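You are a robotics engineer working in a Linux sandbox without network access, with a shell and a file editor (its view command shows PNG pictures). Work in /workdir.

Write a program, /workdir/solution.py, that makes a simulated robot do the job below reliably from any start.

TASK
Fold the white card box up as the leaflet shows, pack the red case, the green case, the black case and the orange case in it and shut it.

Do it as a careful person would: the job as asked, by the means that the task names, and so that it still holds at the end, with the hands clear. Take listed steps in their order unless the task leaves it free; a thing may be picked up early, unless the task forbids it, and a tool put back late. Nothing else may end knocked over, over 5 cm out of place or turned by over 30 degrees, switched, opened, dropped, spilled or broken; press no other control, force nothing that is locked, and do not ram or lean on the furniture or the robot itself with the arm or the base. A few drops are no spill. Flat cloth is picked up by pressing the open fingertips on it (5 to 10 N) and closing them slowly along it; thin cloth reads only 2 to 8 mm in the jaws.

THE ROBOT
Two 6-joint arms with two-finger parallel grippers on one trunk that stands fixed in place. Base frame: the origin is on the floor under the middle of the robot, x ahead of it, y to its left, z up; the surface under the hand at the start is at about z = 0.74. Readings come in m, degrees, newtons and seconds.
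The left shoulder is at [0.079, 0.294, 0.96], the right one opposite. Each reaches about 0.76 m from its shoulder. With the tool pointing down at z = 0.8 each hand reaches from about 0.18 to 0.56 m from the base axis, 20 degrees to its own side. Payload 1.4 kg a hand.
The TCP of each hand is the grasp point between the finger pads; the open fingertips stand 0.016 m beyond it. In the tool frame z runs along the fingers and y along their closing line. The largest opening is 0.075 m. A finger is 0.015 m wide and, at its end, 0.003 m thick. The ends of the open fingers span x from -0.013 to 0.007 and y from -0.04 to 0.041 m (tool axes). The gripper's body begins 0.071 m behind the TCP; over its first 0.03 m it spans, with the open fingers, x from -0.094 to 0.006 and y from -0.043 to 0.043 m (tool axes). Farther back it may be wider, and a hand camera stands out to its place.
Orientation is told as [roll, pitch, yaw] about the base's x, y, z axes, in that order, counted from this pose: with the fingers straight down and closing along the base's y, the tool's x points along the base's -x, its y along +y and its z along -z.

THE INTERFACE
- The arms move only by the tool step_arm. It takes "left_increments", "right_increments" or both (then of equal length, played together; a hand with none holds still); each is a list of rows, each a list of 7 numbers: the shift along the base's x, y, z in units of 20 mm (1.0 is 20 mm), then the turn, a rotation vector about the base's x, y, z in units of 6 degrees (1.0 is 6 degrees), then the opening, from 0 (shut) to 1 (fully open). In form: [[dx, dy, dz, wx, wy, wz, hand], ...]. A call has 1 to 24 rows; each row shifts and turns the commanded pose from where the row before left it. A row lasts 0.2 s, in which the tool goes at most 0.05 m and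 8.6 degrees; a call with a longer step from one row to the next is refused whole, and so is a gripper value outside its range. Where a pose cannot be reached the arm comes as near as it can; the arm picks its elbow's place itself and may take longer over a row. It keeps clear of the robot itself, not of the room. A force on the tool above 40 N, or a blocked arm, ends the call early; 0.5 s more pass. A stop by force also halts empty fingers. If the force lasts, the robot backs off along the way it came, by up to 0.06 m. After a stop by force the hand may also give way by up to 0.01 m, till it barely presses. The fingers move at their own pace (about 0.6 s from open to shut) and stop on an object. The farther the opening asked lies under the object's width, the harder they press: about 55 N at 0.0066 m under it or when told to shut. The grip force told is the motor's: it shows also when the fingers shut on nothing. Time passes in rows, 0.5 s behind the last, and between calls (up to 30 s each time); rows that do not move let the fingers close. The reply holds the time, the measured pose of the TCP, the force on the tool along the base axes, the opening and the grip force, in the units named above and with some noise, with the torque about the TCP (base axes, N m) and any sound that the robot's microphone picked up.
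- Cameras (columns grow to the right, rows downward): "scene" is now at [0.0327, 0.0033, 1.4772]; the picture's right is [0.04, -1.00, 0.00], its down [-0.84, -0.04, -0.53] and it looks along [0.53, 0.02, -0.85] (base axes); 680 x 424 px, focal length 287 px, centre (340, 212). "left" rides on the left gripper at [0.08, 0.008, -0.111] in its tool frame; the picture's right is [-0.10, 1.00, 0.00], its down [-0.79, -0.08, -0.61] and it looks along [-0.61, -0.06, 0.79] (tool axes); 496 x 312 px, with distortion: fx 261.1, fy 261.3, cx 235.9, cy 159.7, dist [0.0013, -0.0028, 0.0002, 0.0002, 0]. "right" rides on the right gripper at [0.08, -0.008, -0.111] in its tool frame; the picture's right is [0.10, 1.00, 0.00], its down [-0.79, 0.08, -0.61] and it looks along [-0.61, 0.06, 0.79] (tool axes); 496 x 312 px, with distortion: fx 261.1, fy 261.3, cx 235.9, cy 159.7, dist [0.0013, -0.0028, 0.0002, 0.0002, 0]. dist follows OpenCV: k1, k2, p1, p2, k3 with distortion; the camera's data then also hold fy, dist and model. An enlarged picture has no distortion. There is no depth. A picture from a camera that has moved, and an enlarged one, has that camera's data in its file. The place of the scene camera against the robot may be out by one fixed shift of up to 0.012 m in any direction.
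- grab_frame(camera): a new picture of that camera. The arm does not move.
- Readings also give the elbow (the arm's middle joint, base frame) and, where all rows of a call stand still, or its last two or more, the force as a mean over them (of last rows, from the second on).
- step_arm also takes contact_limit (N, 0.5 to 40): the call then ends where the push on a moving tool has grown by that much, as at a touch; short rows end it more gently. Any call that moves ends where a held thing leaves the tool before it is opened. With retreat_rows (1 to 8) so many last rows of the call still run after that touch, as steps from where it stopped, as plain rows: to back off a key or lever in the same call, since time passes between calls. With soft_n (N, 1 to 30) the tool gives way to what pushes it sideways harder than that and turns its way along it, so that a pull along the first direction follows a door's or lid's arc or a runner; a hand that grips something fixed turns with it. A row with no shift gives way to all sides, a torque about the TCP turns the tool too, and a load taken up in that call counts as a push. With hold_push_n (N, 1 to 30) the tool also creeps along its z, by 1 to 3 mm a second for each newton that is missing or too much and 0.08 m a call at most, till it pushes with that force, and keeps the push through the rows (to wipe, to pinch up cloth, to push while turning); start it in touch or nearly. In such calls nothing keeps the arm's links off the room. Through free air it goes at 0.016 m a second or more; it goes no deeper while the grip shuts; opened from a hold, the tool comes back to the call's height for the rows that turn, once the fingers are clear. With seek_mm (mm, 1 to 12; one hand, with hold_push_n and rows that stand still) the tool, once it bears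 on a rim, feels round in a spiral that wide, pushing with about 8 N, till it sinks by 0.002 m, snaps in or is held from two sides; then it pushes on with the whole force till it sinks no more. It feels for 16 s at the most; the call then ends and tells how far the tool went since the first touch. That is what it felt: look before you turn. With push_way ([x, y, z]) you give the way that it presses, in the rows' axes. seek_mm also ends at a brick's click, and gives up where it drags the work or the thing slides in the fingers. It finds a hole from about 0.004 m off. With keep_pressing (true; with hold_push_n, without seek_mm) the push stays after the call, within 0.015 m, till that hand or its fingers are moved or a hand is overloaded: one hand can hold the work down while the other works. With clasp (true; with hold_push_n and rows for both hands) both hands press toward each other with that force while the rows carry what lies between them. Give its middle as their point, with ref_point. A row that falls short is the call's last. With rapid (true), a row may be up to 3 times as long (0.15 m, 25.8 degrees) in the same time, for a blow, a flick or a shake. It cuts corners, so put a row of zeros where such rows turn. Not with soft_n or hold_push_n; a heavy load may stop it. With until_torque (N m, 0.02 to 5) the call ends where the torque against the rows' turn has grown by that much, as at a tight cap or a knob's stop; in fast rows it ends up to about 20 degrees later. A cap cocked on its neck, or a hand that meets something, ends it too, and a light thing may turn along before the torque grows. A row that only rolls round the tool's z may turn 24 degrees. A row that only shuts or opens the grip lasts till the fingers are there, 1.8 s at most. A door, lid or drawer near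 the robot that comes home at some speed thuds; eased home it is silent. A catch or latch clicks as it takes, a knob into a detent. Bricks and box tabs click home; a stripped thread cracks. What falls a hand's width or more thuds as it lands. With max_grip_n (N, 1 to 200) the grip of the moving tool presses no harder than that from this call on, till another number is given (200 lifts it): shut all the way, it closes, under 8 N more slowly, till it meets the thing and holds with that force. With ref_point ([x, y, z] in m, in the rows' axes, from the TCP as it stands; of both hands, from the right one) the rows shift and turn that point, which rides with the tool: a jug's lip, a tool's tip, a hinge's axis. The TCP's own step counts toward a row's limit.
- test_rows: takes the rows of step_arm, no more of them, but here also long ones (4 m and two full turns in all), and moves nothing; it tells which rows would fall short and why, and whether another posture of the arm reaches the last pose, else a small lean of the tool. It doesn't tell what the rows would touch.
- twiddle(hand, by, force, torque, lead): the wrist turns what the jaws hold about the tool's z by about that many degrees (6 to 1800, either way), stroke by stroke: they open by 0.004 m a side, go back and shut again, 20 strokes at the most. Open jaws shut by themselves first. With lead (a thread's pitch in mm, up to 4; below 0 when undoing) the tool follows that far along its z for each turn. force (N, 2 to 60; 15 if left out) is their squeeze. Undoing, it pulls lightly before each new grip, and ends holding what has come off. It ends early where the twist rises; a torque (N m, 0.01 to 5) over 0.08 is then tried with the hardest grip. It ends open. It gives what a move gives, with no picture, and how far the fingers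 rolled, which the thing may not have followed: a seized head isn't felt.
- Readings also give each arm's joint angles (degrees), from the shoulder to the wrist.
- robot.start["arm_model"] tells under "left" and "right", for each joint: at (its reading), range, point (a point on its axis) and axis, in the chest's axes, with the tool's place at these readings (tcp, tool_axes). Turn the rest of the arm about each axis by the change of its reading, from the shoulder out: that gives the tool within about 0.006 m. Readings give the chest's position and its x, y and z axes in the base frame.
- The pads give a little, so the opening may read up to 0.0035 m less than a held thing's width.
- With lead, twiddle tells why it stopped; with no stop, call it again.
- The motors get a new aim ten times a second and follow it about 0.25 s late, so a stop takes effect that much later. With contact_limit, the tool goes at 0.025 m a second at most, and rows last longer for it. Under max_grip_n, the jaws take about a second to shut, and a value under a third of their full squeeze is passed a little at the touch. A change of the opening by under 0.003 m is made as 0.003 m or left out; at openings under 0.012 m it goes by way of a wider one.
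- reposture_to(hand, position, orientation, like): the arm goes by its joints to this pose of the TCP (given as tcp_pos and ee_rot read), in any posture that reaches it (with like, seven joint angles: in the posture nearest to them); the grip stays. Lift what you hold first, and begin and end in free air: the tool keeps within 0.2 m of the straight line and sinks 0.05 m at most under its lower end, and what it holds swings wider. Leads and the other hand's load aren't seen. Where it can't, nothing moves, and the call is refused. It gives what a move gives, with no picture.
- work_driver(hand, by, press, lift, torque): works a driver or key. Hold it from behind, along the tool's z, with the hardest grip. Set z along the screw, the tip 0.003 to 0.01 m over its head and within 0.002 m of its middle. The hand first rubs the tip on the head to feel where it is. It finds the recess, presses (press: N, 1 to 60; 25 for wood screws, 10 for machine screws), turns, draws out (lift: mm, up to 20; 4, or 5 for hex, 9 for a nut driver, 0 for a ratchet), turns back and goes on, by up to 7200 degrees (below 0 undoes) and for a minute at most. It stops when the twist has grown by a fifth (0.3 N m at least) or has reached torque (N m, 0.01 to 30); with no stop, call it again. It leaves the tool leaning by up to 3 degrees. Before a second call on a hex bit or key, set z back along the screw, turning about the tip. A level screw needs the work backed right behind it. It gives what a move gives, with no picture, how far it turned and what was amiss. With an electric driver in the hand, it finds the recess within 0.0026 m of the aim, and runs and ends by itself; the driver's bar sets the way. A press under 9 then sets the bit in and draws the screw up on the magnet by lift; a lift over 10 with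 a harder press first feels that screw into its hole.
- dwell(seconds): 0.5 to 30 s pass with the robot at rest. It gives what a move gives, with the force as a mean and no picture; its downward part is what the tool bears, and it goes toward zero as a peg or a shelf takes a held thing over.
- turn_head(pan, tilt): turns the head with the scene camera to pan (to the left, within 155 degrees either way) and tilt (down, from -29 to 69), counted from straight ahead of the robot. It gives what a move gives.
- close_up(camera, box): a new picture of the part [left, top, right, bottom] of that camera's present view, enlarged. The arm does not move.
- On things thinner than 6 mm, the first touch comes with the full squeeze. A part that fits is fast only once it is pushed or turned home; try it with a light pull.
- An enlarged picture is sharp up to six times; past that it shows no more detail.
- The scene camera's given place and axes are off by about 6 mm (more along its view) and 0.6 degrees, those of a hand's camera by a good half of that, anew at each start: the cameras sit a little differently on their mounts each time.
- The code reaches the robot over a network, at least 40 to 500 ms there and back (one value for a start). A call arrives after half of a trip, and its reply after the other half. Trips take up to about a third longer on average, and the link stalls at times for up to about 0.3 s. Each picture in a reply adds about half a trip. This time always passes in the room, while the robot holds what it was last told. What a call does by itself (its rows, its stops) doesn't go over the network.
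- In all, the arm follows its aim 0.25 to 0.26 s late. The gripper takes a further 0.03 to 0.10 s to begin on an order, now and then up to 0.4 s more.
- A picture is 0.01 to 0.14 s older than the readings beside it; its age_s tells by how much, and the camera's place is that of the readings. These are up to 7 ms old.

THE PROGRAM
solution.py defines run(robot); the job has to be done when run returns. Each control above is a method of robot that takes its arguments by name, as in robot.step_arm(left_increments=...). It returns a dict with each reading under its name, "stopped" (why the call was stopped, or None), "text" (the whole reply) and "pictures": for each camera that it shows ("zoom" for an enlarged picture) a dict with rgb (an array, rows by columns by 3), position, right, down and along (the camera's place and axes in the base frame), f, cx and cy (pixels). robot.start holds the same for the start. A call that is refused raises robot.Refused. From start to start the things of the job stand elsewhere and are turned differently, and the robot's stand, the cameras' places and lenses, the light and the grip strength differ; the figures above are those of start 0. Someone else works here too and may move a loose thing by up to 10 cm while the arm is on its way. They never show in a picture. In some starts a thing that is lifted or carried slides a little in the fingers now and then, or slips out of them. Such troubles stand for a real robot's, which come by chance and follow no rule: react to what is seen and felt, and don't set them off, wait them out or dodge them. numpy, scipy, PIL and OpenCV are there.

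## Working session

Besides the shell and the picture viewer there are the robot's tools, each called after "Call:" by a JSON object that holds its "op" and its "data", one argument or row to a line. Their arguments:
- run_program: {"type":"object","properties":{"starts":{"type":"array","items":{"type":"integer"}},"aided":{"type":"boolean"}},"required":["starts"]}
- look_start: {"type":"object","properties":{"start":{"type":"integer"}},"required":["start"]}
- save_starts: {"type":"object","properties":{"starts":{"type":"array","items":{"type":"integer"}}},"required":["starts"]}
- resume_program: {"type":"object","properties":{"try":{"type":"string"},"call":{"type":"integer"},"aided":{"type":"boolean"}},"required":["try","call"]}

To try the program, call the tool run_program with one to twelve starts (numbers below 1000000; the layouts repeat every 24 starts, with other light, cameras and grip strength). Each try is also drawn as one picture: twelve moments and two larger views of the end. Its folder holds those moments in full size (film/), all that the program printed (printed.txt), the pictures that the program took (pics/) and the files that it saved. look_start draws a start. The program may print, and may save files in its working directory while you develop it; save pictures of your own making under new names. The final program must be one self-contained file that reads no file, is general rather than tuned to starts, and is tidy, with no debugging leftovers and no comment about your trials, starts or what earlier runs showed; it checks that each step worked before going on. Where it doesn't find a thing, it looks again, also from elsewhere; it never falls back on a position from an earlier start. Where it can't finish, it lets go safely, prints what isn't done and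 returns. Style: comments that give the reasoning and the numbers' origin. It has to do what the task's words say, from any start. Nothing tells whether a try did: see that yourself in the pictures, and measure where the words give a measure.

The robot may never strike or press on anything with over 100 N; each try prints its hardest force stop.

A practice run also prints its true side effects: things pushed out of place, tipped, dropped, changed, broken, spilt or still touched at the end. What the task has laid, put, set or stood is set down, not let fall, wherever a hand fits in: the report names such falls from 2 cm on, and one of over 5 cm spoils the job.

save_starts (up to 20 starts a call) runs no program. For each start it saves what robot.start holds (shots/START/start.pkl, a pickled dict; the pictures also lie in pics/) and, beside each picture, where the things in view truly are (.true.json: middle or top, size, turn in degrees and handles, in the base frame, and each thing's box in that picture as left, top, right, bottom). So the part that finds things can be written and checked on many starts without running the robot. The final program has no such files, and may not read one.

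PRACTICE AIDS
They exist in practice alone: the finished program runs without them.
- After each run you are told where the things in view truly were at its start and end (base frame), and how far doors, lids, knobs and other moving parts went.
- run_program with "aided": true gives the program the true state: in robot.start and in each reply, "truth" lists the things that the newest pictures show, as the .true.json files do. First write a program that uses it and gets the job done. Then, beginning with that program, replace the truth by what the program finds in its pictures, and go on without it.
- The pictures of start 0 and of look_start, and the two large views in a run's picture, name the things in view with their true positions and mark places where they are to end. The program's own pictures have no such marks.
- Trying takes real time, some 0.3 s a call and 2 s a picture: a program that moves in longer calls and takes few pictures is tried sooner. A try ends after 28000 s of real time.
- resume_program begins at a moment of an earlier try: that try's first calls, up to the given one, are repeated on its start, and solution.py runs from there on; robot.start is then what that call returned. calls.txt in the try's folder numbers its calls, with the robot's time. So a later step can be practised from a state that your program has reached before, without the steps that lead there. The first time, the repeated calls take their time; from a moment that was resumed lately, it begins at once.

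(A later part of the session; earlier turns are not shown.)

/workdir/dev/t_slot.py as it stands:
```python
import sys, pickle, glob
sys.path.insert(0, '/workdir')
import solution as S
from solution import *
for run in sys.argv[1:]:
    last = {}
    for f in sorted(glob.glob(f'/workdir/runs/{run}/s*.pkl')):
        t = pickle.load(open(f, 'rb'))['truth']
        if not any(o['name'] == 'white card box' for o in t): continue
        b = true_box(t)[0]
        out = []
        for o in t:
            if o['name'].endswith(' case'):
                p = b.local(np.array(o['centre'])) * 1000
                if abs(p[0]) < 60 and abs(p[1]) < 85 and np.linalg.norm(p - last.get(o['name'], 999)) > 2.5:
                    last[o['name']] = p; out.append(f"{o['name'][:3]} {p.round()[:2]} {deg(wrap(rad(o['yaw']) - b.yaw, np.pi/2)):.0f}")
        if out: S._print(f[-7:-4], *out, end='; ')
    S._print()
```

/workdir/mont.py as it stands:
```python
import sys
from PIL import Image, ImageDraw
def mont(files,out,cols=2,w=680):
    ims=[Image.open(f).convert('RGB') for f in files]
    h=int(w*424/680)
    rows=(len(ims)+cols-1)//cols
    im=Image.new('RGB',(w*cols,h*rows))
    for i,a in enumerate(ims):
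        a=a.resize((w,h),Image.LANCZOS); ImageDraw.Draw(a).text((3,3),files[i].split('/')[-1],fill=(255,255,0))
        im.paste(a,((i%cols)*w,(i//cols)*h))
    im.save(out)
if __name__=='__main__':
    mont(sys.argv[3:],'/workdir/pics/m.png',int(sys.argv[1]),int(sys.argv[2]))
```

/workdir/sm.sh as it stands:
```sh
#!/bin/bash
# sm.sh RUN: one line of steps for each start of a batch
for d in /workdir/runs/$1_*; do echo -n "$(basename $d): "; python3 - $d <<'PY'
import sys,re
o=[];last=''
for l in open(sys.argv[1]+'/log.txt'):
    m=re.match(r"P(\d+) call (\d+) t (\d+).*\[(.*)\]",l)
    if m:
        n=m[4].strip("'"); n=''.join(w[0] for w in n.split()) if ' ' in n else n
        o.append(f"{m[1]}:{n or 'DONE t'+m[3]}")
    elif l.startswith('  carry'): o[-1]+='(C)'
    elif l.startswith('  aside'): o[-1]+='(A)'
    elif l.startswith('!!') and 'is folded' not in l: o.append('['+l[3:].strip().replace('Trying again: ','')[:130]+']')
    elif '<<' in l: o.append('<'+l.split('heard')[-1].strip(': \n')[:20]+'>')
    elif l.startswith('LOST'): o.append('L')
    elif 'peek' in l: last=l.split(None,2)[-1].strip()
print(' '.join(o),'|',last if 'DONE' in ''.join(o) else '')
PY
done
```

Call:
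{"op": "run_program", "data": {
  "starts": [0,1,3,5,6,7,8,9],
  "aided": true
}}

```text
start 0: the program ran to its end; ended at 1152 s after 798 calls; force stops 0; side effects: none; picture: runs/100_start0/film.png
truly, at the start (base frame, m): white card box middle [0.471, 0.06, 0.741], turned 78.0 degrees; red case middle [0.391, 0.29, 0.749], turned 112.0 degrees; white card box inside top [0.469, 0.061, 0.743], turned 78.0 degrees; green case middle [0.471, 0.317, 0.749], turned -115.0 degrees; black case middle [0.466, -0.195, 0.749], turned -148.0 degrees; orange case middle [0.369, -0.135, 0.749], turned -36.0 degrees; white card box right lid wing middle [0.33, 0.189, 0.741], turned to 0.0 degrees (shut 90.0, open 0.0); pressure plate middle [0.325, -0.45, 0.744], turned -90.0 degrees; thumb nut middle [0.34, -0.565, 0.747], turned -90.0 degrees; white card box right back ear middle [0.411, 0.183, 0.741], turned to 0.0 degrees (shut 90.0, open 0.0); mould clamp middle [0.46, -0.45, 0.776], turned -90.0 degrees; white card box lid middle [0.313, 0.093, 0.741], turned to -0.0 degrees (shut 90.0, open 0.0); pink mould half middle [0.43, -0.595, 0.748], turned -90.0 degrees; stout brass core middle [0.34, -0.34, 0.751], turned -90.0 degrees; thumb nut middle [0.34, -0.63, 0.747], turned -90.0 degrees; white card box back wall middle [0.389, 0.077, 0.741], turned to -0.0 degrees (shut 90.0, open 0.0)
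truly, at the end (base frame, m): white card box middle [0.378, 0.031, 0.741], turned 1.0 degrees; red case middle [0.409, 0.063, 0.752], turned 91.0 degrees; white card box inside top [0.378, 0.033, 0.743], turned 1.0 degrees; green case middle [0.35, 0.064, 0.752], turned 180.0 degrees; black case middle [0.408, 0.015, 0.752], turned -91.0 degrees; orange case middle [0.347, 0.021, 0.752], turned -90.0 degrees; stout brass core middle [0.34, -0.34, 0.751], turned -90.0 degrees; pressure plate middle [0.325, -0.45, 0.744], turned -90.0 degrees; slim brass core middle [0.34, -0.28, 0.751], turned -90.0 degrees; thumb nut middle [0.34, -0.565, 0.747], turned -90.0 degrees; yellow mould half middle [0.43, -0.31, 0.748], turned -90.0 degrees; mould clamp middle [0.46, -0.45, 0.776], turned -90.0 degrees; thumb nut middle [0.34, -0.63, 0.747], turned -90.0 degrees; brass sprue bush middle [0.52, -0.31, 0.762], turned -90.0 degrees; pink mould half middle [0.43, -0.595, 0.748], turned -90.0 degrees; bush block middle [0.52, -0.31, 0.75], turned -90.0 degrees
truly, parts that move: white card box right lid wing turns from 90 (shut) to 0 (open) degrees: 0 at the start, 0 to 172 on the way, 91.9 at the end; white card box right back ear turns from 90 (shut) to 0 (open) degrees: 0 at the start, 0 to 172 on the way, 89.3 at the end; white card box lid turns from 90 (shut) to 0 (open) degrees: -0 at the start, -0 to 96 on the way, 96 at the end; white card box back wall turns from 90 (shut) to 0 (open) degrees: -0 at the start, -0.5 to 90.6 on the way, 87.3 at the end; white card box right side turns from 90 (shut) to 0 (open) degrees: 0 at the start, 0 to 133.9 on the way, 89.7 at the end; white card box left back ear turns from 90 (shut) to 0 (open) degrees: 0 at the start, 0 to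 172 on the way, 89.4 at the end; white card box lid flap turns from 90 (shut) to 0 (open) degrees: 0 at the start, 0 to 114 on the way, 83.4 at the end; white card box left lid wing turns from 90 (shut) to 0 (open) degrees: 0 at the start, 0 to 172 on the way, 90.6 at the end
Trying again: the black case has been moved
Trying again: the black case has been moved
The box is folded, packed and shut.

start 1: the program ran to its end; ended at 1472 s after 781 calls; force stops 0; side effects: none; picture: runs/100_start1/film.png
truly, at the start (base frame, m): white card box middle [0.43, 0.041, 0.741], turned -80.0 degrees; red case middle [0.338, 0.214, 0.749], turned 14.0 degrees; white card box inside top [0.432, 0.041, 0.743], turned -80.0 degrees; green case middle [0.409, 0.305, 0.749], turned -96.0 degrees; black case middle [0.335, -0.193, 0.749], turned -61.0 degrees; orange case middle [0.5, -0.164, 0.749], turned 130.0 degrees; white card box left front ear middle [0.327, 0.132, 0.741], turned to -0.0 degrees (shut 90.0, open 0.0); white card box left side middle [0.411, 0.147, 0.741], turned to 0.0 degrees (shut 90.0, open 0.0); white card box left back ear middle [0.492, 0.162, 0.741], turned to 0.0 degrees (shut 90.0, open 0.0); white card box front wall middle [0.348, 0.026, 0.741], turned to -0.0 degrees (shut 90.0, open 0.0); white card box wall top middle [0.324, 0.021, 0.741], turned to -0.0 degrees (shut 90.0, open 0.0); white card box inner wall middle [0.3, 0.017, 0.741], turned to 0.0 degrees (shut 90.0, open 0.0); white card box right front ear middle [0.366, -0.081, 0.741], turned to -0.0 degrees (shut 90.0, open 0.0); white card box back wall middle [0.512, 0.056, 0.741], turned to -0.0 degrees (shut 90.0, open 0.0); white card box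 left lid wing middle [0.574, 0.167, 0.741], turned to 0.0 degrees (shut 90.0, open 0.0); white card box right side middle [0.45, -0.066, 0.741], turned to 0.0 degrees (shut 90.0, open 0.0)
truly, at the end (base frame, m): white card box middle [0.423, 0.025, 0.741], turned -2.0 degrees; red case middle [0.395, 0.056, 0.752], turned -2.0 degrees; white card box inside top [0.423, 0.027, 0.743], turned -2.0 degrees; green case middle [0.453, 0.055, 0.752], turned 177.0 degrees; pressure plate middle [0.375, -0.45, 0.744], turned -90.0 degrees; stout brass core middle [0.39, -0.34, 0.751], turned -90.0 degrees; slim brass core middle [0.39, -0.28, 0.751], turned -90.0 degrees; thumb nut middle [0.39, -0.565, 0.747], turned -90.0 degrees; yellow mould half middle [0.48, -0.31, 0.748], turned -90.0 degrees; mould clamp middle [0.51, -0.45, 0.776], turned -90.0 degrees; thumb nut middle [0.39, -0.63, 0.747], turned -90.0 degrees; pink mould half middle [0.48, -0.595, 0.748], turned -90.0 degrees; brass sprue bush middle [0.57, -0.31, 0.762], turned -90.0 degrees; bush block middle [0.57, -0.31, 0.75], turned -90.0 degrees; white card box left back ear middle [0.363, 0.085, 0.763], turned to 89.3 degrees (shut 90.0, open 0.0); white card box back wall middle [0.425, 0.087, 0.763], turned to 87.3 degrees (shut 90.0, open 0.0)
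truly, parts that move: white card box left front ear turns from 90 (shut) to 0 (open) degrees: -0 at the start, -0 to 145.4 on the way, 89.5 at the end; white card box left side turns from 90 (shut) to 0 (open) degrees: 0 at the start, 0 to 131.7 on the way, 89.7 at the end; white card box left back ear turns from 90 (shut) to 0 (open) degrees: 0 at the start, 0 to 172 on the way, 89.3 at the end; white card box front wall turns from 90 (shut) to 0 (open) degrees: -0 at the start, -0 to 91 on the way, 89.3 at the end; white card box wall top turns from 90 (shut) to 0 (open) degrees: -0 at the start, -0 to 97.8 on the way, 93.9 at the end; white card box inner wall turns from 90 (shut) to 0 (open) degrees: 0 at the start, 0 to 108.3 on the way, 85.2 at the end; white card box right front ear turns from 90 (shut) to 0 (open) degrees: -0 at the start, -0 to 147 on the way, 89.5 at the end; white card box back wall turns from 90 (shut) to 0 (open) degrees: -0 at the start, -0.3 to 90.6 on the way, 87.3 at the end
Trying again: the green case has been moved
The box is folded, packed and shut.

start 3: the program ran to its end; ended at 1210 s after 700 calls; force stops 0; side effects: none; picture: runs/100_start3/film.png
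truly, at the start (base frame, m): white card box middle [0.461, -0.013, 0.741], turned -110.0 degrees; red case middle [0.374, 0.185, 0.749], turned 82.0 degrees; white card box inside top [0.463, -0.014, 0.743], turned -110.0 degrees; green case middle [0.584, 0.141, 0.749], turned 146.0 degrees; black case middle [0.373, -0.266, 0.749], turned -115.0 degrees; orange case middle [0.32, -0.186, 0.749], turned 106.0 degrees; white card box inner wall middle [0.336, 0.032, 0.741], turned to 0.0 degrees (shut 90.0, open 0.0); white card box wall top middle [0.359, 0.024, 0.741], turned to -0.0 degrees (shut 90.0, open 0.0); white card box front wall middle [0.383, 0.015, 0.741], turned to -0.0 degrees (shut 90.0, open 0.0); white card box left front ear middle [0.417, 0.117, 0.741], turned to -0.0 degrees (shut 90.0, open 0.0); white card box right front ear middle [0.344, -0.086, 0.741], turned to -0.0 degrees (shut 90.0, open 0.0); white card box left side middle [0.498, 0.089, 0.741], turned to 0.0 degrees (shut 90.0, open 0.0); white card box right side middle [0.424, -0.115, 0.741], turned to 0.0 degrees (shut 90.0, open 0.0); white card box right back ear middle [0.502, -0.143, 0.741], turned to 0.0 degrees (shut 90.0, open 0.0); white card box back wall middle [0.539, -0.041, 0.741], turned to -0.0 degrees (shut 90.0, open 0.0); white card box left back ear middle [0.575, 0.06, 0.741], turned to 0.0 degrees (shut 90.0, open 0.0)
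truly, at the end (base frame, m): white card box middle [0.376, 0.016, 0.741], turned 0.0 degrees; red case middle [0.347, 0.045, 0.752], turned 89.0 degrees; white card box inside top [0.376, 0.018, 0.743], turned 0.0 degrees; green case middle [0.405, 0.048, 0.752], turned 90.0 degrees; slim brass core middle [0.34, -0.38, 0.751], turned -90.0 degrees; stout brass core middle [0.34, -0.44, 0.751], turned -90.0 degrees; yellow mould half middle [0.43, -0.41, 0.748], turned -90.0 degrees; pressure plate middle [0.325, -0.55, 0.744], turned -90.0 degrees; brass sprue bush middle [0.52, -0.41, 0.762], turned -90.0 degrees; mould clamp middle [0.46, -0.55, 0.776], turned -90.0 degrees; bush block middle [0.52, -0.41, 0.75], turned -90.0 degrees; thumb nut middle [0.34, -0.665, 0.747], turned -90.0 degrees; white card box left back ear middle [0.314, 0.075, 0.763], turned to 89.3 degrees (shut 90.0, open 0.0); white card box back wall middle [0.377, 0.079, 0.763], turned to 87.3 degrees (shut 90.0, open 0.0); pink mould half middle [0.43, -0.695, 0.748], turned -90.0 degrees; white card box wall top middle [0.376, -0.042, 0.784], turned to 93.9 degrees (shut 90.0, open 0.0)
truly, parts that move: white card box inner wall turns from 90 (shut) to 0 (open) degrees: 0 at the start, 0 to 109.4 on the way, 85.3 at the end; white card box wall top turns from 90 (shut) to 0 (open) degrees: -0 at the start, -0 to 97.7 on the way, 93.9 at the end; white card box front wall turns from 90 (shut) to 0 (open) degrees: -0 at the start, -0 to 90.6 on the way, 89.3 at the end; white card box left front ear turns from 90 (shut) to 0 (open) degrees: -0 at the start, -0 to 141.2 on the way, 89.5 at the end; white card box right front ear turns from 90 (shut) to 0 (open) degrees: -0 at the start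, -0.4 to 142.6 on the way, 89.5 at the end; white card box left side turns from 90 (shut) to 0 (open) degrees: 0 at the start, 0 to 129.7 on the way, 89.7 at the end; white card box right side turns from 90 (shut) to 0 (open) degrees: 0 at the start, 0 to 134.3 on the way, 89.7 at the end; white card box right back ear turns from 90 (shut) to 0 (open) degrees: 0 at the start, -0.4 to 172 on the way, 89.3 at the end
The box is folded, packed and shut.

start 5: the program ran to its end; ended at 1212 s after 786 calls; force stops 0; side effects: none; picture: runs/100_start5/film.png
truly, at the start (base frame, m): white card box middle [0.405, 0.007, 0.741], turned -101.0 degrees; red case middle [0.381, 0.198, 0.749], turned -165.0 degrees; white card box inside top [0.407, 0.006, 0.743], turned -101.0 degrees; green case middle [0.512, 0.246, 0.749], turned -146.0 degrees; black case middle [0.454, -0.258, 0.749], turned -124.0 degrees; orange case middle [0.418, -0.162, 0.749], turned 21.0 degrees; white card box left front ear middle [0.341, 0.128, 0.741], turned to -0.0 degrees (shut 90.0, open 0.0); white card box right side middle [0.385, -0.1, 0.741], turned to 0.0 degrees (shut 90.0, open 0.0); white card box left side middle [0.425, 0.113, 0.741], turned to 0.0 degrees (shut 90.0, open 0.0); white card box right front ear middle [0.302, -0.084, 0.741], turned to -0.0 degrees (shut 90.0, open 0.0); white card box right back ear middle [0.467, -0.115, 0.741], turned to 0.0 degrees (shut 90.0, open 0.0); slim brass core middle [0.34, -0.33, 0.751], turned -90.0 degrees; white card box front wall middle [0.323, 0.022, 0.741], turned to -0.0 degrees (shut 90.0, open 0.0); white card box wall top middle [0.299, 0.026, 0.741], turned to -0.0 degrees (shut 90.0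, open 0.0); white card box inner wall middle [0.275, 0.031, 0.741], turned to 0.0 degrees (shut 90.0, open 0.0); white card box left back ear middle [0.506, 0.098, 0.741], turned to 0.0 degrees (shut 90.0, open 0.0)
truly, at the end (base frame, m): white card box middle [0.378, 0.012, 0.741], turned -1.0 degrees; red case middle [0.349, 0.041, 0.752], turned 178.0 degrees; white card box inside top [0.378, 0.014, 0.743], turned -1.0 degrees; green case middle [0.408, 0.045, 0.752], turned 178.0 degrees; stout brass core middle [0.34, -0.39, 0.751], turned -90.0 degrees; slim brass core middle [0.34, -0.33, 0.751], turned -90.0 degrees; pressure plate middle [0.325, -0.5, 0.744], turned -90.0 degrees; yellow mould half middle [0.43, -0.36, 0.748], turned -90.0 degrees; mould clamp middle [0.46, -0.5, 0.776], turned -90.0 degrees; thumb nut middle [0.34, -0.615, 0.747], turned -90.0 degrees; brass sprue bush middle [0.52, -0.36, 0.762], turned -90.0 degrees; bush block middle [0.52, -0.36, 0.75], turned -90.0 degrees; thumb nut middle [0.34, -0.68, 0.747], turned -90.0 degrees; pink mould half middle [0.43, -0.645, 0.748], turned -90.0 degrees; white card box left back ear middle [0.318, 0.072, 0.763], turned to 89.3 degrees (shut 90.0, open 0.0); white card box back wall middle [0.38, 0.074, 0.763], turned to 87.3 degrees (shut 90.0, open 0.0)
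truly, parts that move: white card box left front ear turns from 90 (shut) to 0 (open) degrees: -0 at the start, -0.8 to 142.4 on the way, 89.5 at the end; white card box right side turns from 90 (shut) to 0 (open) degrees: 0 at the start, 0 to 134.3 on the way, 89.7 at the end; white card box left side turns from 90 (shut) to 0 (open) degrees: 0 at the start, 0 to 134.6 on the way, 89.7 at the end; white card box right front ear turns from 90 (shut) to 0 (open) degrees: -0 at the start, -0.3 to 133.1 on the way, 89.5 at the end; white card box right back ear turns from 90 (shut) to 0 (open) degrees: 0 at the start, -0.3 to 172 on the way, 89.3 at the end; white card box front wall turns from 90 (shut) to 0 (open) degrees: -0 at the start, -0.1 to 90.6 on the way, 89.3 at the end; white card box wall top turns from 90 (shut) to 0 (open) degrees: -0 at the start, -0 to 95.3 on the way, 92.8 at the end; white card box inner wall turns from 90 (shut) to 0 (open) degrees: 0 at the start, 0 to 109.9 on the way, 86.3 at the end
Trying again: the finger slipped off the left wing
Trying again: the finger slipped off the left wing
Trying again: the finger slipped off the left wing
Trying again: the orange case has been moved
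The box is folded, packed and shut.

start 6: the program ran to its end; ended at 1285 s after 821 calls; force stops 0; side effects: none; picture: runs/100_start6/film.png
truly, at the start (base frame, m): white card box middle [0.385, 0.009, 0.741], turned -116.0 degrees; red case middle [0.24, 0.2, 0.749], turned -63.0 degrees; white card box inside top [0.387, 0.009, 0.743], turned -116.0 degrees; green case middle [0.502, 0.263, 0.749], turned 145.0 degrees; black case middle [0.341, -0.274, 0.749], turned 121.0 degrees; orange case middle [0.313, -0.19, 0.749], turned 151.0 degrees; white card box right back ear middle [0.413, -0.123, 0.741], turned to 0.0 degrees (shut 90.0, open 0.0); white card box right side middle [0.339, -0.088, 0.741], turned to 0.0 degrees (shut 90.0, open 0.0); white card box left front ear middle [0.355, 0.144, 0.741], turned to -0.0 degrees (shut 90.0, open 0.0); white card box right lid wing middle [0.491, -0.149, 0.741], turned to 0.0 degrees (shut 90.0, open 0.0); white card box wall top middle [0.288, 0.056, 0.741], turned to -0.0 degrees (shut 90.0, open 0.0); white card box inner wall middle [0.266, 0.067, 0.741], turned to 0.0 degrees (shut 90.0, open 0.0); white card box front wall middle [0.31, 0.045, 0.741], turned to -0.0 degrees (shut 90.0, open 0.0); white card box right front ear middle [0.262, -0.051, 0.741], turned to -0.0 degrees (shut 90.0, open 0.0); slim brass core middle [0.29, -0.33, 0.751], turned -90.0 degrees; white card box left side middle [0.432, 0.107, 0.741], turned to 0.0 degrees (shut 90.0, open 0.0)
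truly, at the end (base frame, m): white card box middle [0.362, 0.015, 0.741], turned -1.0 degrees; red case middle [0.334, 0.049, 0.752], turned -92.0 degrees; white card box inside top [0.362, 0.016, 0.743], turned -1.0 degrees; green case middle [0.396, 0.046, 0.752], turned 88.0 degrees; black case middle [0.335, -0.017, 0.752], turned 89.0 degrees; orange case middle [0.409, -0.227, 0.749], turned 180.0 degrees; stout brass core middle [0.29, -0.39, 0.751], turned -90.0 degrees; slim brass core middle [0.29, -0.33, 0.751], turned -90.0 degrees; yellow mould half middle [0.38, -0.36, 0.748], turned -90.0 degrees; pressure plate middle [0.275, -0.5, 0.744], turned -90.0 degrees; mould clamp middle [0.41, -0.5, 0.776], turned -90.0 degrees; brass sprue bush middle [0.47, -0.36, 0.762], turned -90.0 degrees; white card box lid flap middle [0.367, 0.244, 0.754], turned to 45.4 degrees (shut 90.0, open 0.0); bush block middle [0.47, -0.36, 0.75], turned -90.0 degrees; white card box left lid wing middle [0.284, 0.18, 0.757], turned to 91.6 degrees (shut 90.0, open 0.0); thumb nut middle [0.29, -0.615, 0.747], turned -90.0 degrees
truly, parts that move: white card box right back ear turns from 90 (shut) to 0 (open) degrees: 0 at the start, 0 to 172 on the way, 91.5 at the end; white card box right side turns from 90 (shut) to 0 (open) degrees: 0 at the start, 0 to 129.3 on the way, 88.6 at the end; white card box left front ear turns from 90 (shut) to 0 (open) degrees: -0 at the start, -0 to 135.9 on the way, 89.5 at the end; white card box right lid wing turns from 90 (shut) to 0 (open) degrees: 0 at the start, 0 to 172 on the way, 93.4 at the end; white card box wall top turns from 90 (shut) to 0 (open) degrees: -0 at the start, -0 to 97.8 on the way, 80.8 at the end;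 white card box inner wall turns from 90 (shut) to 0 (open) degrees: 0 at the start, 0 to 110.6 on the way, 98.1 at the end; white card box front wall turns from 90 (shut) to 0 (open) degrees: -0 at the start, -0 to 90.5 on the way, 89.4 at the end; white card box right front ear turns from 90 (shut) to 0 (open) degrees: -0 at the start, -0 to 136.4 on the way, 89.5 at the end
Trying again: a move was cut short: right hand out of reach, approached as far as the arm can: row 1 (row 1: the arm would meet the other arm; short by 0.004 m and 1.0 degrees)
Trying again: there is no free way for the arms
Trying again: the finger slipped off the flap
Trying again: the black case has been moved
Trying again: the black case has been moved
Trying again: the black case has been moved
Trying again: the black case has been moved
Trying again: the black case has been moved
Trying again: the black case has been moved
Trying again: the black case has been moved
Giving up: more tries bring no progress. Not done: black, orange, lid.

start 7: the program ran to its end; ended at 1284 s after 683 calls; force stops 0; side effects: none; picture: runs/100_start7/film.png
truly, at the start (base frame, m): white card box middle [0.456, -0.019, 0.741], turned -58.0 degrees; red case middle [0.42, 0.233, 0.749], turned -92.0 degrees; white card box inside top [0.458, -0.019, 0.743], turned -58.0 degrees; green case middle [0.505, 0.239, 0.749], turned 131.0 degrees; black case middle [0.48, -0.301, 0.749], turned -161.0 degrees; orange case middle [0.283, -0.281, 0.749], turned 86.0 degrees; white card box right front ear middle [0.44, -0.156, 0.741], turned to -0.0 degrees (shut 90.0, open 0.0); white card box left front ear middle [0.327, 0.028, 0.741], turned to -0.0 degrees (shut 90.0, open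 0.0); white card box left side middle [0.399, 0.073, 0.741], turned to 0.0 degrees (shut 90.0, open 0.0); white card box inner wall middle [0.343, -0.089, 0.741], turned to 0.0 degrees (shut 90.0, open 0.0); white card box wall top middle [0.364, -0.076, 0.741], turned to -0.0 degrees (shut 90.0, open 0.0); white card box front wall middle [0.385, -0.063, 0.741], turned to -0.0 degrees (shut 90.0, open 0.0); white card box left back ear middle [0.47, 0.116, 0.741], turned to 0.0 degrees (shut 90.0, open 0.0); white card box right side middle [0.513, -0.112, 0.741], turned to 0.0 degrees (shut 90.0, open 0.0); slim brass core middle [0.34, -0.38, 0.751], turned -90.0 degrees; white card box back wall middle [0.527, 0.024, 0.741], turned to -0.0 degrees (shut 90.0, open 0.0)
truly, at the end (base frame, m): white card box middle [0.379, 0.014, 0.741], turned 0.0 degrees; red case middle [0.409, 0.046, 0.752], turned -90.0 degrees; white card box inside top [0.379, 0.016, 0.743], turned 0.0 degrees; green case middle [0.349, 0.047, 0.752], turned 90.0 degrees; slim brass core middle [0.34, -0.38, 0.751], turned -90.0 degrees; stout brass core middle [0.34, -0.44, 0.751], turned -90.0 degrees; yellow mould half middle [0.43, -0.41, 0.748], turned -90.0 degrees; pressure plate middle [0.325, -0.55, 0.744], turned -90.0 degrees; brass sprue bush middle [0.52, -0.41, 0.762], turned -90.0 degrees; mould clamp middle [0.46, -0.55, 0.776], turned -90.0 degrees; bush block middle [0.52, -0.41, 0.75], turned -90.0 degrees; thumb nut middle [0.34, -0.665, 0.747], turned -90.0 degrees; white card box left back ear middle [0.318, 0.073, 0.763], turned to 89.4 degrees (shut 90.0, open 0.0); white card box back wall middle [0.38, 0.077, 0.763], turned to 87.3 degrees (shut 90.0, open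 0.0); pink mould half middle [0.43, -0.695, 0.748], turned -90.0 degrees; thumb nut middle [0.34, -0.73, 0.747], turned -90.0 degrees
truly, parts that move: white card box right front ear turns from 90 (shut) to 0 (open) degrees: -0 at the start, -0.6 to 141.2 on the way, 89.5 at the end; white card box left front ear turns from 90 (shut) to 0 (open) degrees: -0 at the start, -0 to 141.4 on the way, 89.5 at the end; white card box left side turns from 90 (shut) to 0 (open) degrees: 0 at the start, 0 to 130.5 on the way, 89.7 at the end; white card box inner wall turns from 90 (shut) to 0 (open) degrees: 0 at the start, 0 to 109.1 on the way, 85.4 at the end; white card box wall top turns from 90 (shut) to 0 (open) degrees: -0 at the start, -0 to 97.5 on the way, 93.6 at the end; white card box front wall turns from 90 (shut) to 0 (open) degrees: -0 at the start, -0 to 90.6 on the way, 89.3 at the end; white card box left back ear turns from 90 (shut) to 0 (open) degrees: 0 at the start, 0 to 172 on the way, 89.4 at the end; white card box right side turns from 90 (shut) to 0 (open) degrees: 0 at the start, 0 to 134.5 on the way, 89.7 at the end
Trying again: the green case has been moved
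The box is folded, packed and shut.

start 8: the program ran to its end; ended at 1367 s after 703 calls; force stops 0; side effects: none; picture: runs/100_start8/film.png
truly, at the start (base frame, m): white card box middle [0.383, 0.071, 0.741], turned -93.0 degrees; red case middle [0.432, 0.297, 0.749], turned 67.0 degrees; white card box inside top [0.384, 0.071, 0.743], turned -93.0 degrees; green case middle [0.444, 0.22, 0.749], turned 71.0 degrees; black case middle [0.492, -0.145, 0.749], turned 139.0 degrees; orange case middle [0.415, -0.168, 0.749], turned 15.0 degrees; white card box left side middle [0.388, 0.179, 0.741], turned to 0.0 degrees (shut 90.0, open 0.0); white card box right front ear middle [0.292, -0.032, 0.741], turned to -0.0 degrees (shut 90.0, open 0.0); white card box right side middle [0.377, -0.037, 0.741], turned to 0.0 degrees (shut 90.0, open 0.0); white card box left front ear middle [0.303, 0.184, 0.741], turned to -0.0 degrees (shut 90.0, open 0.0); white card box left back ear middle [0.47, 0.175, 0.741], turned to 0.0 degrees (shut 90.0, open 0.0); white card box right back ear middle [0.46, -0.04, 0.741], turned to 0.0 degrees (shut 90.0, open 0.0); white card box front wall middle [0.299, 0.076, 0.741], turned to -0.0 degrees (shut 90.0, open 0.0); white card box wall top middle [0.274, 0.077, 0.741], turned to -0.0 degrees (shut 90.0, open 0.0); white card box inner wall middle [0.25, 0.078, 0.741], turned to 0.0 degrees (shut 90.0, open 0.0); slim brass core middle [0.34, -0.28, 0.751], turned -90.0 degrees
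truly, at the end (base frame, m): white card box middle [0.379, 0.016, 0.742], turned -5.0 degrees; red case middle [0.429, 0.389, 0.749], turned 45.0 degrees; white card box inside top [0.38, 0.018, 0.743], turned -5.0 degrees; green case middle [0.516, 0.327, 0.749], turned 90.0 degrees; black case middle [0.503, -0.212, 0.749], turned -180.0 degrees; orange case middle [0.307, -0.228, 0.749], turned 90.0 degrees; stout brass core middle [0.34, -0.34, 0.751], turned -90.0 degrees; pressure plate middle [0.325, -0.45, 0.744], turned -90.0 degrees; slim brass core middle [0.34, -0.28, 0.751], turned -90.0 degrees; yellow mould half middle [0.43, -0.31, 0.748], turned -90.0 degrees; thumb nut middle [0.34, -0.565, 0.747], turned -90.0 degrees; white card box lid flap middle [0.4, 0.25, 0.742], turned to 0.0 degrees (shut 90.0, open 0.0); mould clamp middle [0.46, -0.45, 0.776], turned -90.0 degrees; white card box left lid wing middle [0.297, 0.188, 0.742], turned to 0.1 degrees (shut 90.0, open 0.0); white card box lid middle [0.394, 0.177, 0.742], turned to 0.0 degrees (shut 90.0, open 0.0); brass sprue bush middle [0.52, -0.31, 0.762], turned -90.0 degrees
truly, parts that move: white card box left side turns from 90 (shut) to 0 (open) degrees: 0 at the start, 0 to 132.5 on the way, 88.6 at the end; white card box right front ear turns from 90 (shut) to 0 (open) degrees: -0 at the start, -0 to 145.7 on the way, 89.5 at the end; white card box right side turns from 90 (shut) to 0 (open) degrees: 0 at the start, 0 to 129 on the way, 88.6 at the end; white card box left front ear turns from 90 (shut) to 0 (open) degrees: -0 at the start, -0 to 137.2 on the way, 89.5 at the end; white card box left back ear turns from 90 (shut) to 0 (open) degrees: 0 at the start, 0 to 172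 on the way, 91.2 at the end; white card box right back ear turns from 90 (shut) to 0 (open) degrees: 0 at the start, 0 to 172 on the way, 90.5 at the end; white card box front wall turns from 90 (shut) to 0 (open) degrees: -0 at the start, -0 to 90.5 on the way, 89.3 at the end; white card box wall top turns from 90 (shut) to 0 (open) degrees: -0 at the start, -0 to 97.9 on the way, 82.2 at the end
Trying again: a move was cut short: right hand out of reach, approached as far as the arm can: row 1 (row 1: the arm would meet the other arm; short by 0.005 m and 1.0 degrees)
Trying again: the finger slipped off the left wing
Trying again: the finger slipped off the left wing
Trying again: the finger slipped off the left wing
Trying again: the finger slipped off the left wing
Trying again: the finger slipped off the left wing
Trying again: the finger slipped off the left wing
Trying again: the finger slipped off the left wing
Giving up: more tries bring no progress. Not done: left wing, flap, red, green, black, orange, lid.

start 9: the program ran to its end; ended at 1176 s after 791 calls; force stops 0; side effects: none; picture: runs/100_start9/film.png
truly, at the start (base frame, m): white card box middle [0.511, 0.047, 0.741], turned -67.0 degrees; red case middle [0.41, 0.266, 0.749], turned 153.0 degrees; white card box inside top [0.512, 0.048, 0.743], turned -67.0 degrees; green case middle [0.547, 0.305, 0.749], turned 119.0 degrees; black case middle [0.414, -0.133, 0.749], turned -78.0 degrees; orange case middle [0.642, -0.159, 0.749], turned -65.0 degrees; white card box inner wall middle [0.389, -0.005, 0.741], turned to 0.0 degrees (shut 90.0, open 0.0); white card box wall top middle [0.411, 0.004, 0.741], turned to -0.0 degrees (shut 90.0, open 0.0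); white card box right front ear middle [0.475, -0.086, 0.741], turned to -0.0 degrees (shut 90.0, open 0.0); white card box front wall middle [0.434, 0.014, 0.741], turned to -0.0 degrees (shut 90.0, open 0.0); slim brass core middle [0.44, -0.28, 0.751], turned -90.0 degrees; white card box left front ear middle [0.39, 0.112, 0.741], turned to -0.0 degrees (shut 90.0, open 0.0); stout brass core middle [0.44, -0.34, 0.751], turned -90.0 degrees; white card box right side middle [0.553, -0.052, 0.741], turned to 0.0 degrees (shut 90.0, open 0.0); yellow mould half middle [0.53, -0.31, 0.748], turned -90.0 degrees; white card box left side middle [0.468, 0.146, 0.741], turned to 0.0 degrees (shut 90.0, open 0.0)
truly, at the end (base frame, m): white card box middle [0.421, 0.012, 0.741], turned -5.0 degrees; red case middle [0.393, 0.046, 0.752], turned 85.0 degrees; white card box inside top [0.421, 0.014, 0.743], turned -5.0 degrees; green case middle [0.448, -0.012, 0.752], turned 85.0 degrees; pressure plate middle [0.425, -0.45, 0.744], turned -90.0 degrees; stout brass core middle [0.44, -0.34, 0.751], turned -90.0 degrees; slim brass core middle [0.44, -0.28, 0.751], turned -90.0 degrees; thumb nut middle [0.44, -0.565, 0.747], turned -90.0 degrees; yellow mould half middle [0.53, -0.31, 0.748], turned -90.0 degrees; thumb nut middle [0.44, -0.63, 0.747], turned -90.0 degrees; mould clamp middle [0.56, -0.45, 0.776], turned -90.0 degrees; pink mould half middle [0.53, -0.595, 0.748], turned -90.0 degrees; white card box left back ear middle [0.363, 0.076, 0.763], turned to 89.3 degrees (shut 90.0, open 0.0); white card box back wall middle [0.426, 0.075, 0.763], turned to 87.3 degrees (shut 90.0, open 0.0); brass sprue bush middle [0.62, -0.31, 0.762], turned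 -90.0 degrees; bush block middle [0.62, -0.31, 0.75], turned -90.0 degrees
truly, parts that move: white card box inner wall turns from 90 (shut) to 0 (open) degrees: 0 at the start, 0 to 109 on the way, 85.3 at the end; white card box wall top turns from 90 (shut) to 0 (open) degrees: -0 at the start, -0 to 97.8 on the way, 93.7 at the end; white card box right front ear turns from 90 (shut) to 0 (open) degrees: -0 at the start, -0.5 to 134.6 on the way, 89.5 at the end; white card box front wall turns from 90 (shut) to 0 (open) degrees: -0 at the start, -0 to 90.8 on the way, 89.3 at the end; white card box left front ear turns from 90 (shut) to 0 (open) degrees: -0 at the start, -0 to 139.7 on the way, 89.5 at the end; white card box right side turns from 90 (shut) to 0 (open) degrees: 0 at the start, 0 to 134.4 on the way, 89.7 at the end; white card box left side turns from 90 (shut) to 0 (open) degrees: 0 at the start, 0 to 131.6 on the way, 89.7 at the end; white card box back wall turns from 90 (shut) to 0 (open) degrees: -0 at the start, -0.6 to 90.6 on the way, 87.3 at the end
Trying again: a move was cut short: left hand out of reach, approached as far as the arm can: row 20 (row 20: the arm would meet the other arm; short by 0.003 m and 1.0 degrees)
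Trying again: there is no free way for the arms
Trying again: the finger slipped off the flap
The box is folded, packed and shut.
```

```bash
cd /workdir; ./sm.sh 100 | sed -e 's/the finger slipped off the/slip/g' -e 's/case has been moved/moved/g' -e 's/a move was cut short: //g' -e 's/out of reach, approached as far as the arm can: //g'; for s in 0 1 3 5 6 7 9; do python3 dev/t_slot.py 100_start$s; done; grep -n -B12 'black case has been' runs/100_start6/log.txt | head -50 | cut -c1-150
```

```text
100_start0: 1:ls 2:rs(A) 3:rs(C) 4:rs 5:lfe 6:rfe 7:lbe 8:rbe 9:wt(A) 10:wt(A) 11:wt(C) 12:wt 13:fw <click, click> 14:rw 15:lw 16:lw 17:flap 18:red 19:green 20:black 21:black [the black moved] 22:black [the black moved] 23:black 24:orange 25:lid 26:DONE t1152 | fw=89 wt=94 iw=85 bw=87 lid=96 flap=83 lfe=90 lbe=89 rfe=90 rbe=89
100_start1: 1:ls 2:rs(A) 3:rs(C) 4:rs 5:lfe 6:rfe 7:lbe 8:rbe 9:wt(A) 10:wt(A) 11:wt(C) 12:wt 13:fw <click, click> 14:rw 15:lw 16:lw 17:flap 18:red 19:green [the green moved] 20:green 21:black 22:orange 23:lid 24:DONE t1470 | fw=89 wt=94 iw=85 bw=87 lid=96 flap=83 lfe=90 lbe=89 lw=95 rbe=89
100_start3: 1:ls 2:rs(A) 3:rs(C) 4:rs 5:lfe 6:rfe 7:lbe 8:rbe 9:wt(A) 10:wt(C) 11:wt 12:fw <click, click> 13:rw 14:lw 15:lw 16:flap 17:red 18:green 19:black 20:orange 21:lid 22:DONE t1209 | fw=89 wt=94 iw=85 bw=87 lid=96 flap=83 lfe=90 lbe=89 lw=93 rbe=89
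100_start5: 1:ls 2:rs 3:lfe 4:rfe 5:lbe 6:rbe(A) 7:rbe 8:wt(A) 9:wt(A) 10:wt(C) 11:wt 12:fw <click, click> 13:rw 14:lw [slip left wing] 15:lw [slip left wing] 16:lw [slip left wing] 17:lw 18:flap 19:red 20:green 21:black 22:orange [the orange moved] 23:orange 24:lid 25:DONE t1212 | fw=89 wt=93 iw=86 bw=87 lid=96 flap=83 lfe=90 lbe=89 rbe=89 rw=91
100_start6: 1:ls 2:rs(C) 3:rs 4:lfe 5:lfe 6:rfe 7:lbe 8:rbe 9:wt(A) 10:wt(A) 11:wt(A) 12:wt(C) 13:wt 14:fw <click, click> 15:rw 16:lw [right hand row 1 (row 1: the arm would meet the other arm; s] [there is no free way for the arms] 17:lw 18:flap [slip flap] 19:flap 20:red 21:green 22:black 23:black [the black moved] 24:black [the black moved] 25:black [the black moved] 26:black [the black moved] 27:black [the black moved] 28:black [the black moved] 29:black [the black moved] 30:black [Giving up: more tries bring no progress. Not done: black, orange, lid.] | 
100_start7: 1:ls 2:rs(C) 3:rs 4:lfe 5:rfe 6:lbe 7:rbe 8:wt(A) 9:wt(A) [the green moved] 10:wt(A) 11:wt(C) 12:wt 13:fw <click, click> 14:rw 15:lw 16:flap 17:red 18:green 19:black 20:orange 21:lid 22:DONE t1283 | fw=89 wt=94 iw=85 bw=87 lid=96 flap=83 lbe=89 rfe=90 rbe=89 rw=94
100_start8: 1:ls 2:rs(A) 3:rs(A) 4:rs(C) 5:rs 6:lfe 7:rfe 8:lbe 9:rbe 10:wt(A) 11:wt(A) 12:wt(C) 13:wt 14:fw <click, click> 15:rw 16:lw [right hand row 1 (row 1: the arm would meet the other arm; s] 17:lw [slip left wing] 18:lw [slip left wing] 19:lw [slip left wing] 20:lw [slip left wing] 21:lw [slip left wing] 22:lw [slip left wing] 23:lw [slip left wing] 24:lw [Giving up: more tries bring no progress. Not done: left wing, flap, red, green, black, orange, lid.] | 
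100_start9: 1:ls 2:rs(A) 3:rs(C) 4:rs 5:lfe 6:rfe 7:lbe 8:rbe 9:wt(A) 10:wt(C) 11:wt 12:fw <click, click> 13:rw [left hand row 20 (row 20: the arm would meet the other arm; ] [there is no free way for the arms] 14:rw 15:lw(C) 16:lw 17:lw 18:flap 19:flap [slip flap] 20:red 21:green 22:black 23:orange 24:lid(C) 25:lid 26:DONE t1176 | fw=89 wt=94 iw=85 bw=88 lid=96 flap=84 lfe=90 lbe=90 lw=93 rbe=90
s20 red [ 31. -31.] 0; s21 gre [34. 28.] -1; s22 bla [-32. -28.] -10; s25 bla [-17. -30.] -2; s26 ora [-9. 31.] 0; 
s20 red [32. 29.] -0; s22 gre [ 34. -29.] 0; s23 bla [-18.  31.] -0; s24 ora [-24. -26.] 0; 
s19 red [30. 30.] 0; s20 gre [ 34. -28.] 0; s21 bla [-23.  29.] 0; s22 ora [-24. -32.] 0; 
s21 red [29. 30.] -1; s22 gre [ 35. -28.] 0; s23 bla [-20. -30.] -1; s25 ora [-21.  29.] -1; 
s22 red [34. 29.] -0; s23 gre [ 32. -34.] -0; s24 bla [-32.  26.] -0; 
s19 red [ 32. -30.] 0; s20 gre [33. 30.] 0; s21 bla [-20. -31.] -1; s22 ora [-21.  30.] -1; 
s22 red [32. 30.] -1; s23 gre [-22. -29.] 0; s24 bla [-19.  29.] 0; s25 ora [ 25. -28.] 0; 
390-    fit black  (0.3358, -0.0132, -0.5) 0.07
391-P23 call 730 t 1156 cpu 59: ['black'] 1
392-    share 0.67
393-    fit black  (0.3374, 0.0003, 84.5) 0.6
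394-   seen black [0. 0.]
395-    share 0.7
396-    fit black  (0.3341, 0.0044, -1.8) 0.43
397-   seen black [0. 0.]
398-    share 0.52
399-    fit black  (0.3360, 0.0069, -4.3) 0.5
400-    fit black  (0.3237, -0.0180, 13.8) 1.26
401-   seen black None
402:!! Trying again: the black case has been moved
403- s25 (0.3630, 0.0152, 88.8) [ 1.   0.2 -0.2] [0.   0.01] fw=90 wt=90 iw=90 flap=40/45 ls=90 lfe=90 lbe=90 lw=93 rs=90 rfe=90 rbe=92 rw=95
404-    fit black  (0.3363, -0.0176, 0.5) 0.17
405-P24 call 749 t 1180 cpu 61: ['black'] 2
406-    share 0.59
407-    fit black  (0.3355, -0.0038, 12.3) 0.65
408-    fit black  (0.3226, -0.0176, -0.3) 0.54
409-   seen black None
410:!! Trying again: the black case has been moved
411- s26 (0.3629, 0.0152, 88.8) [ 0.9  0.2 -0.2] [0.   0.01] fw=90 wt=90 iw=90 flap=40/45 ls=90 lfe=90 lbe=90 lw=93 rs=90 rfe=90 rbe=92 rw=95
412-    fit black  (0.3362, -0.0175, 0.5) 0.08
413-P25 call 761 t 1197 cpu 62: ['black'] 3
414-    share 0.59
415-    fit black  (0.3374, -0.0036, -3.6) 0.63
416-    fit black  (0.3215, -0.0176, 0.1) 0.52
417-   seen black None
418:!! Trying again: the black case has been moved
419- s27 (0.3629, 0.0152, 88.8) [ 0.9  0.2 -0.2] [0.   0.01] fw=90 wt=90 iw=90 flap=40/45 ls=90 lfe=90 lbe=90 lw=93 rs=90 rfe=90 rbe=92 rw=95
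420-    fit black  (0.3364, -0.0175, 0.0) 0.07
421-P26 call 773 t 1214 cpu 63: ['black'] 4
422-    share 0.56
423-    fit black  (0.3363, -0.0028, 0.4) 0.65
424-    fit black  (0.3251, -0.0174, -0.3) 0.56
425-   seen black None
426:!! Trying again: the black case has been moved
427- s28 (0.3629, 0.0152, 88.8) [ 0.9  0.2 -0.2] [0.   0.01] fw=90 wt=90 iw=90 flap=40/45 ls=90 lfe=90 lbe=90 lw=93 rs=90 rfe=90 rbe=92 rw=95
428-    fit black  (0.3362, -0.0175, 0.7) 0.19
429-P27 call 785 t 1232 cpu 64: ['black'] 5
430-    share 0.6
431-    fit black  (0.3372, -0.0041, -0.7) 0.62
432-    fit black  (0.3225, -0.0175, 0.2) 0.56
433-   seen black None
434:!! Trying again: the black case has been moved
435- s29 (0.3629, 0.0152, 88.8) [ 0.9  0.2 -0.2] [0.   0.01] fw=90 wt=90 iw=90 flap=40/45 ls=90 lfe=90 lbe=90 lw=93 rs=90 rfe=90 rbe=92 rw=95
436-    fit black  (0.3362, -0.0175, 0.5) 0.19
437-P28 call 797 t 1249 cpu 66: ['black'] 6
438-    share 0.61
439-    fit black  (0.3361, -0.0041, 12.0) 0.63
```

```bash
cd /workdir && for s in 0 1 3 5 6 7 9; do echo -n "s$s: "; grep -B1 'in hand' runs/100_start$s/log.txt | grep -v '^--' | awk '/fit/{n=$2; w=$NF} /in hand/{printf "%s w%s %s,%s p%s | ", substr(n,1,3), w, $3, $4, $6}'; echo; done; grep -n 'P22\|P23' runs/100_start6/log.txt; sed -n '/^P22/,/^P23/p' runs/100_start6/log.txt | cut -c1-130; ls runs/100_start6/pics | grep -E '^(7[6-9]|8[01])[0-9]_(left|right).png' | tr '\n' ' '; grep -n 'grab_frame' runs/100_start6/calls.txt | sed -n '/^71/,/^74/p' | cut -c1-100 | head
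```

```text
s0: ora w0.09 1.6,0.4 p15 | red w0.11 3.7,-0.4 p0 | bla w0.8 None,None p0 | red w0.16 -0.0,-0.1 p0 | gre w0.15 2.3,-0.3 p0 | bla w0.57 None,None p-15 | bla w0.59 None,None p0 | ora w0.06 -10.4,-0.8 p-30 | 
s1: ora w0.07 5.9,0.5 p0 | red w0.1 0.7,-0.1 p0 | gre w0.06 5.5,-0.4 p0 | red w0.08 1.2,-0.2 p0 | gre w0.09 2.0,-0.1 p0 | bla w0.69 None,None p0 | ora w0.07 5.3,0.6 p0 | 
s3: gre w0.07 8.8,0.0 p-30 | red w0.11 0.8,-0.1 p0 | red w0.11 0.3,-0.3 p0 | gre w0.06 4.7,-0.3 p0 | bla w0.64 None,None p0 | ora w0.1 4.8,0.5 p0 | 
s5: ora w0.09 2.9,0.3 p0 | red w0.09 0.2,-0.2 p0 | gre w0.05 4.8,-0.4 p0 | red w0.12 1.5,-0.1 p0 | gre w0.06 8.4,-0.7 p0 | bla w0.64 None,None p0 | ora w0.1 0.9,0.2 p0 | 
s6: red w0.07 0.3,0.6 p0 | gre w0.05 2.2,0.6 p0 | ora w0.08 2.8,0.3 p0 | red w0.07 3.4,0.5 p-15 | gre w0.09 3.2,0.6 p0 | bla w0.19 4.1,1.4 p0 | 
s7: red w0.11 3.3,-0.2 p0 | gre w0.11 2.9,-0.1 p0 | red w0.13 -1.4,-0.2 p0 | gre w0.12 1.5,-0.3 p0 | bla w0.41 None,None p0 | ora w0.08 0.4,0.1 p-15 | 
s9: bla w0.72 None,None p0 | red w0.11 4.4,-0.2 p0 | red w0.09 1.2,-0.3 p0 | gre w0.08 -0.5,-0.5 p0 | bla w0.48 None,None p0 | ora w0.07 5.0,0.0 p-30 | 
375:P22 call 707 t 1120 cpu 58: ['black'] 0
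391:P23 call 730 t 1156 cpu 59: ['black'] 1
P22 call 707 t 1120 cpu 58: ['black'] 0
    share 0.78
    fit black  (0.3416, -0.2732, 31.2) 0.11
   seen black [-0.7 -0.3]
    share 0.93
    fit black  (0.3415, -0.2728, 31.4) 0.12
   seen black [-0.1  0.3]
    share 0.94
    fit black  (0.3415, -0.2748, 33.1) 0.42
   seen black [0. 0.]
    fit black  (0.3301, 0.0050, 1.6) 0.19
   in hand 4.1 1.4 pitch 0 miss [-1.  1.  1.]
   down miss [  4. -10.   2.]
 s24 (0.3628, 0.0187, 88.2) [0.8 0.7 0.2] [0.   0.01] fw=90 wt=90 iw=90 flap=40/45 ls=90 lfe=90 lbe=90 lw=93 rs=90 rfe=90 rbe=92 r
    share 0.66
    fit black  (0.3358, -0.0132, -0.5) 0.07
P23 call 730 t 1156 cpu 59: ['black'] 1
761_right.png 763_right.png 770_right.png 781_right.png 786_right.png 788_right.png 800_right.png 812_right.png 710:710 1128.1 s grab_frame
713:713 1130.6 s grab_frame
715:715 1132.2 s grab_frame
722:722 1145.2 s grab_frame
728:728 1156.7 s grab_frame
733:733 1163.7 s grab_frame
738:738 1168.0 s grab_frame
740:740 1169.7 s grab_frame
```

```bash
cd /workdir && grep -E '^ s2[1-5]|down miss' runs/100_start6/log.txt | cut -c1-70; grep -E 'down miss' runs/100_start[013579]/log.txt | sed 's/.*start//; s/.log.txt: *down miss//' | tr '\n' ' '; sed -n 716,728p runs/100_start6/calls.txt | cut -c1-120; ls runs/100_start6/pics | grep -E '^(7[2-6])[0-9]_(left|right).png' | tr '\n' ' '; cd runs/100_start6/pics; python3 /workdir/mont.py 3 480 $(ls | grep -E '^(7[3-7])[0-9]_(right).png' | head -9 | tail -6 | sed 's#^#/workdir/runs/100_start6/pics/#')
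```

```text
   down miss [-2.  0. -1.]
   down miss [-0.  2. -3.]
   down miss [-0. -1. -3.]
 s21 (0.3628, 0.0188, 88.2) [0.8 0.8 0.2] [0.   0.01] fw=90 wt=90 iw=9
   down miss [-0.  2. -2.]
 s22 (0.3629, 0.0188, 88.2) [0.9 0.8 0.2] [0.   0.01] fw=90 wt=90 iw=9
   down miss [ 3.  2. -0.]
 s23 (0.3628, 0.0188, 88.2) [0.8 0.8 0.2] [0.   0.01] fw=90 wt=90 iw=9
   down miss [  4. -10.   2.]
 s24 (0.3628, 0.0187, 88.2) [0.8 0.7 0.2] [0.   0.01] fw=90 wt=90 iw=9
 s25 (0.3630, 0.0152, 88.8) [ 1.   0.2 -0.2] [0.   0.01] fw=90 wt=90 i
0 [-2. -3. -2.] 0 [-4. -1. -2.] 0 [ 1. -2. -3.] 0 [-1.  2.  2.] 0 [0. 3. 1.] 0 [-1. -1. -2.] 0 [-1.  0. -5.] 0 [-3.  3. -3.] 1 [-5.  0. -6.] 1 [-2. -0. -0.] 1 [-2. -1. -4.] 1 [ 1.  1. -1.] 1 [-1.  3. -1.] 1 [-1. -0. -1.] 1 [-2. -2. -3.] 3 [-5. -0. -5.] 3 [-3.  1. -0.] 3 [-1. -1. -0.] 3 [-2.  1. -4.] 3 [ 0. -1.  0.] 3 [ 2. -2.  0.] 5 [-3. -0. -3.] 5 [-1. -1. -2.] 5 [-1. -1. -4.] 5 [1. 0. 0.] 5 [-1.  2. -5.] 5 [-1. -0.  3.] 5 [ 1. -1.  3.] 7 [-1.  1. -1.] 7 [-0. -0. -1.] 7 [-2. -0. -1.] 7 [-2.  2. -1.] 7 [ 0.  1. -2.] 7 [ 0.  2. -0.] 9 [-2. -0. -4.] 9 [-3.  0. -2.] 9 [-0. -0. -3.] 9 [-2.  1. -3.] 9 [-1.  0.  0.] 9 [-3. -1. -1.] 716 1135.9 s step_arm
717 1139.2 s step_arm
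718 1142.3 s step_arm
719 1143.2 s step_arm
720 1144.1 s step_arm
721 1145.0 s step_arm
722 1145.2 s grab_frame
723 1148.3 s step_arm
724 1149.8 s step_arm
725 1151.1 s step_arm
726 1151.4 s test_rows
727 1156.5 s step_arm
728 1156.7 s grab_frame
720_left.png 727_left.png 738_left.png 741_left.png 743_left.png 747_left.png 758_right.png 761_right.png 763_right.png 
```

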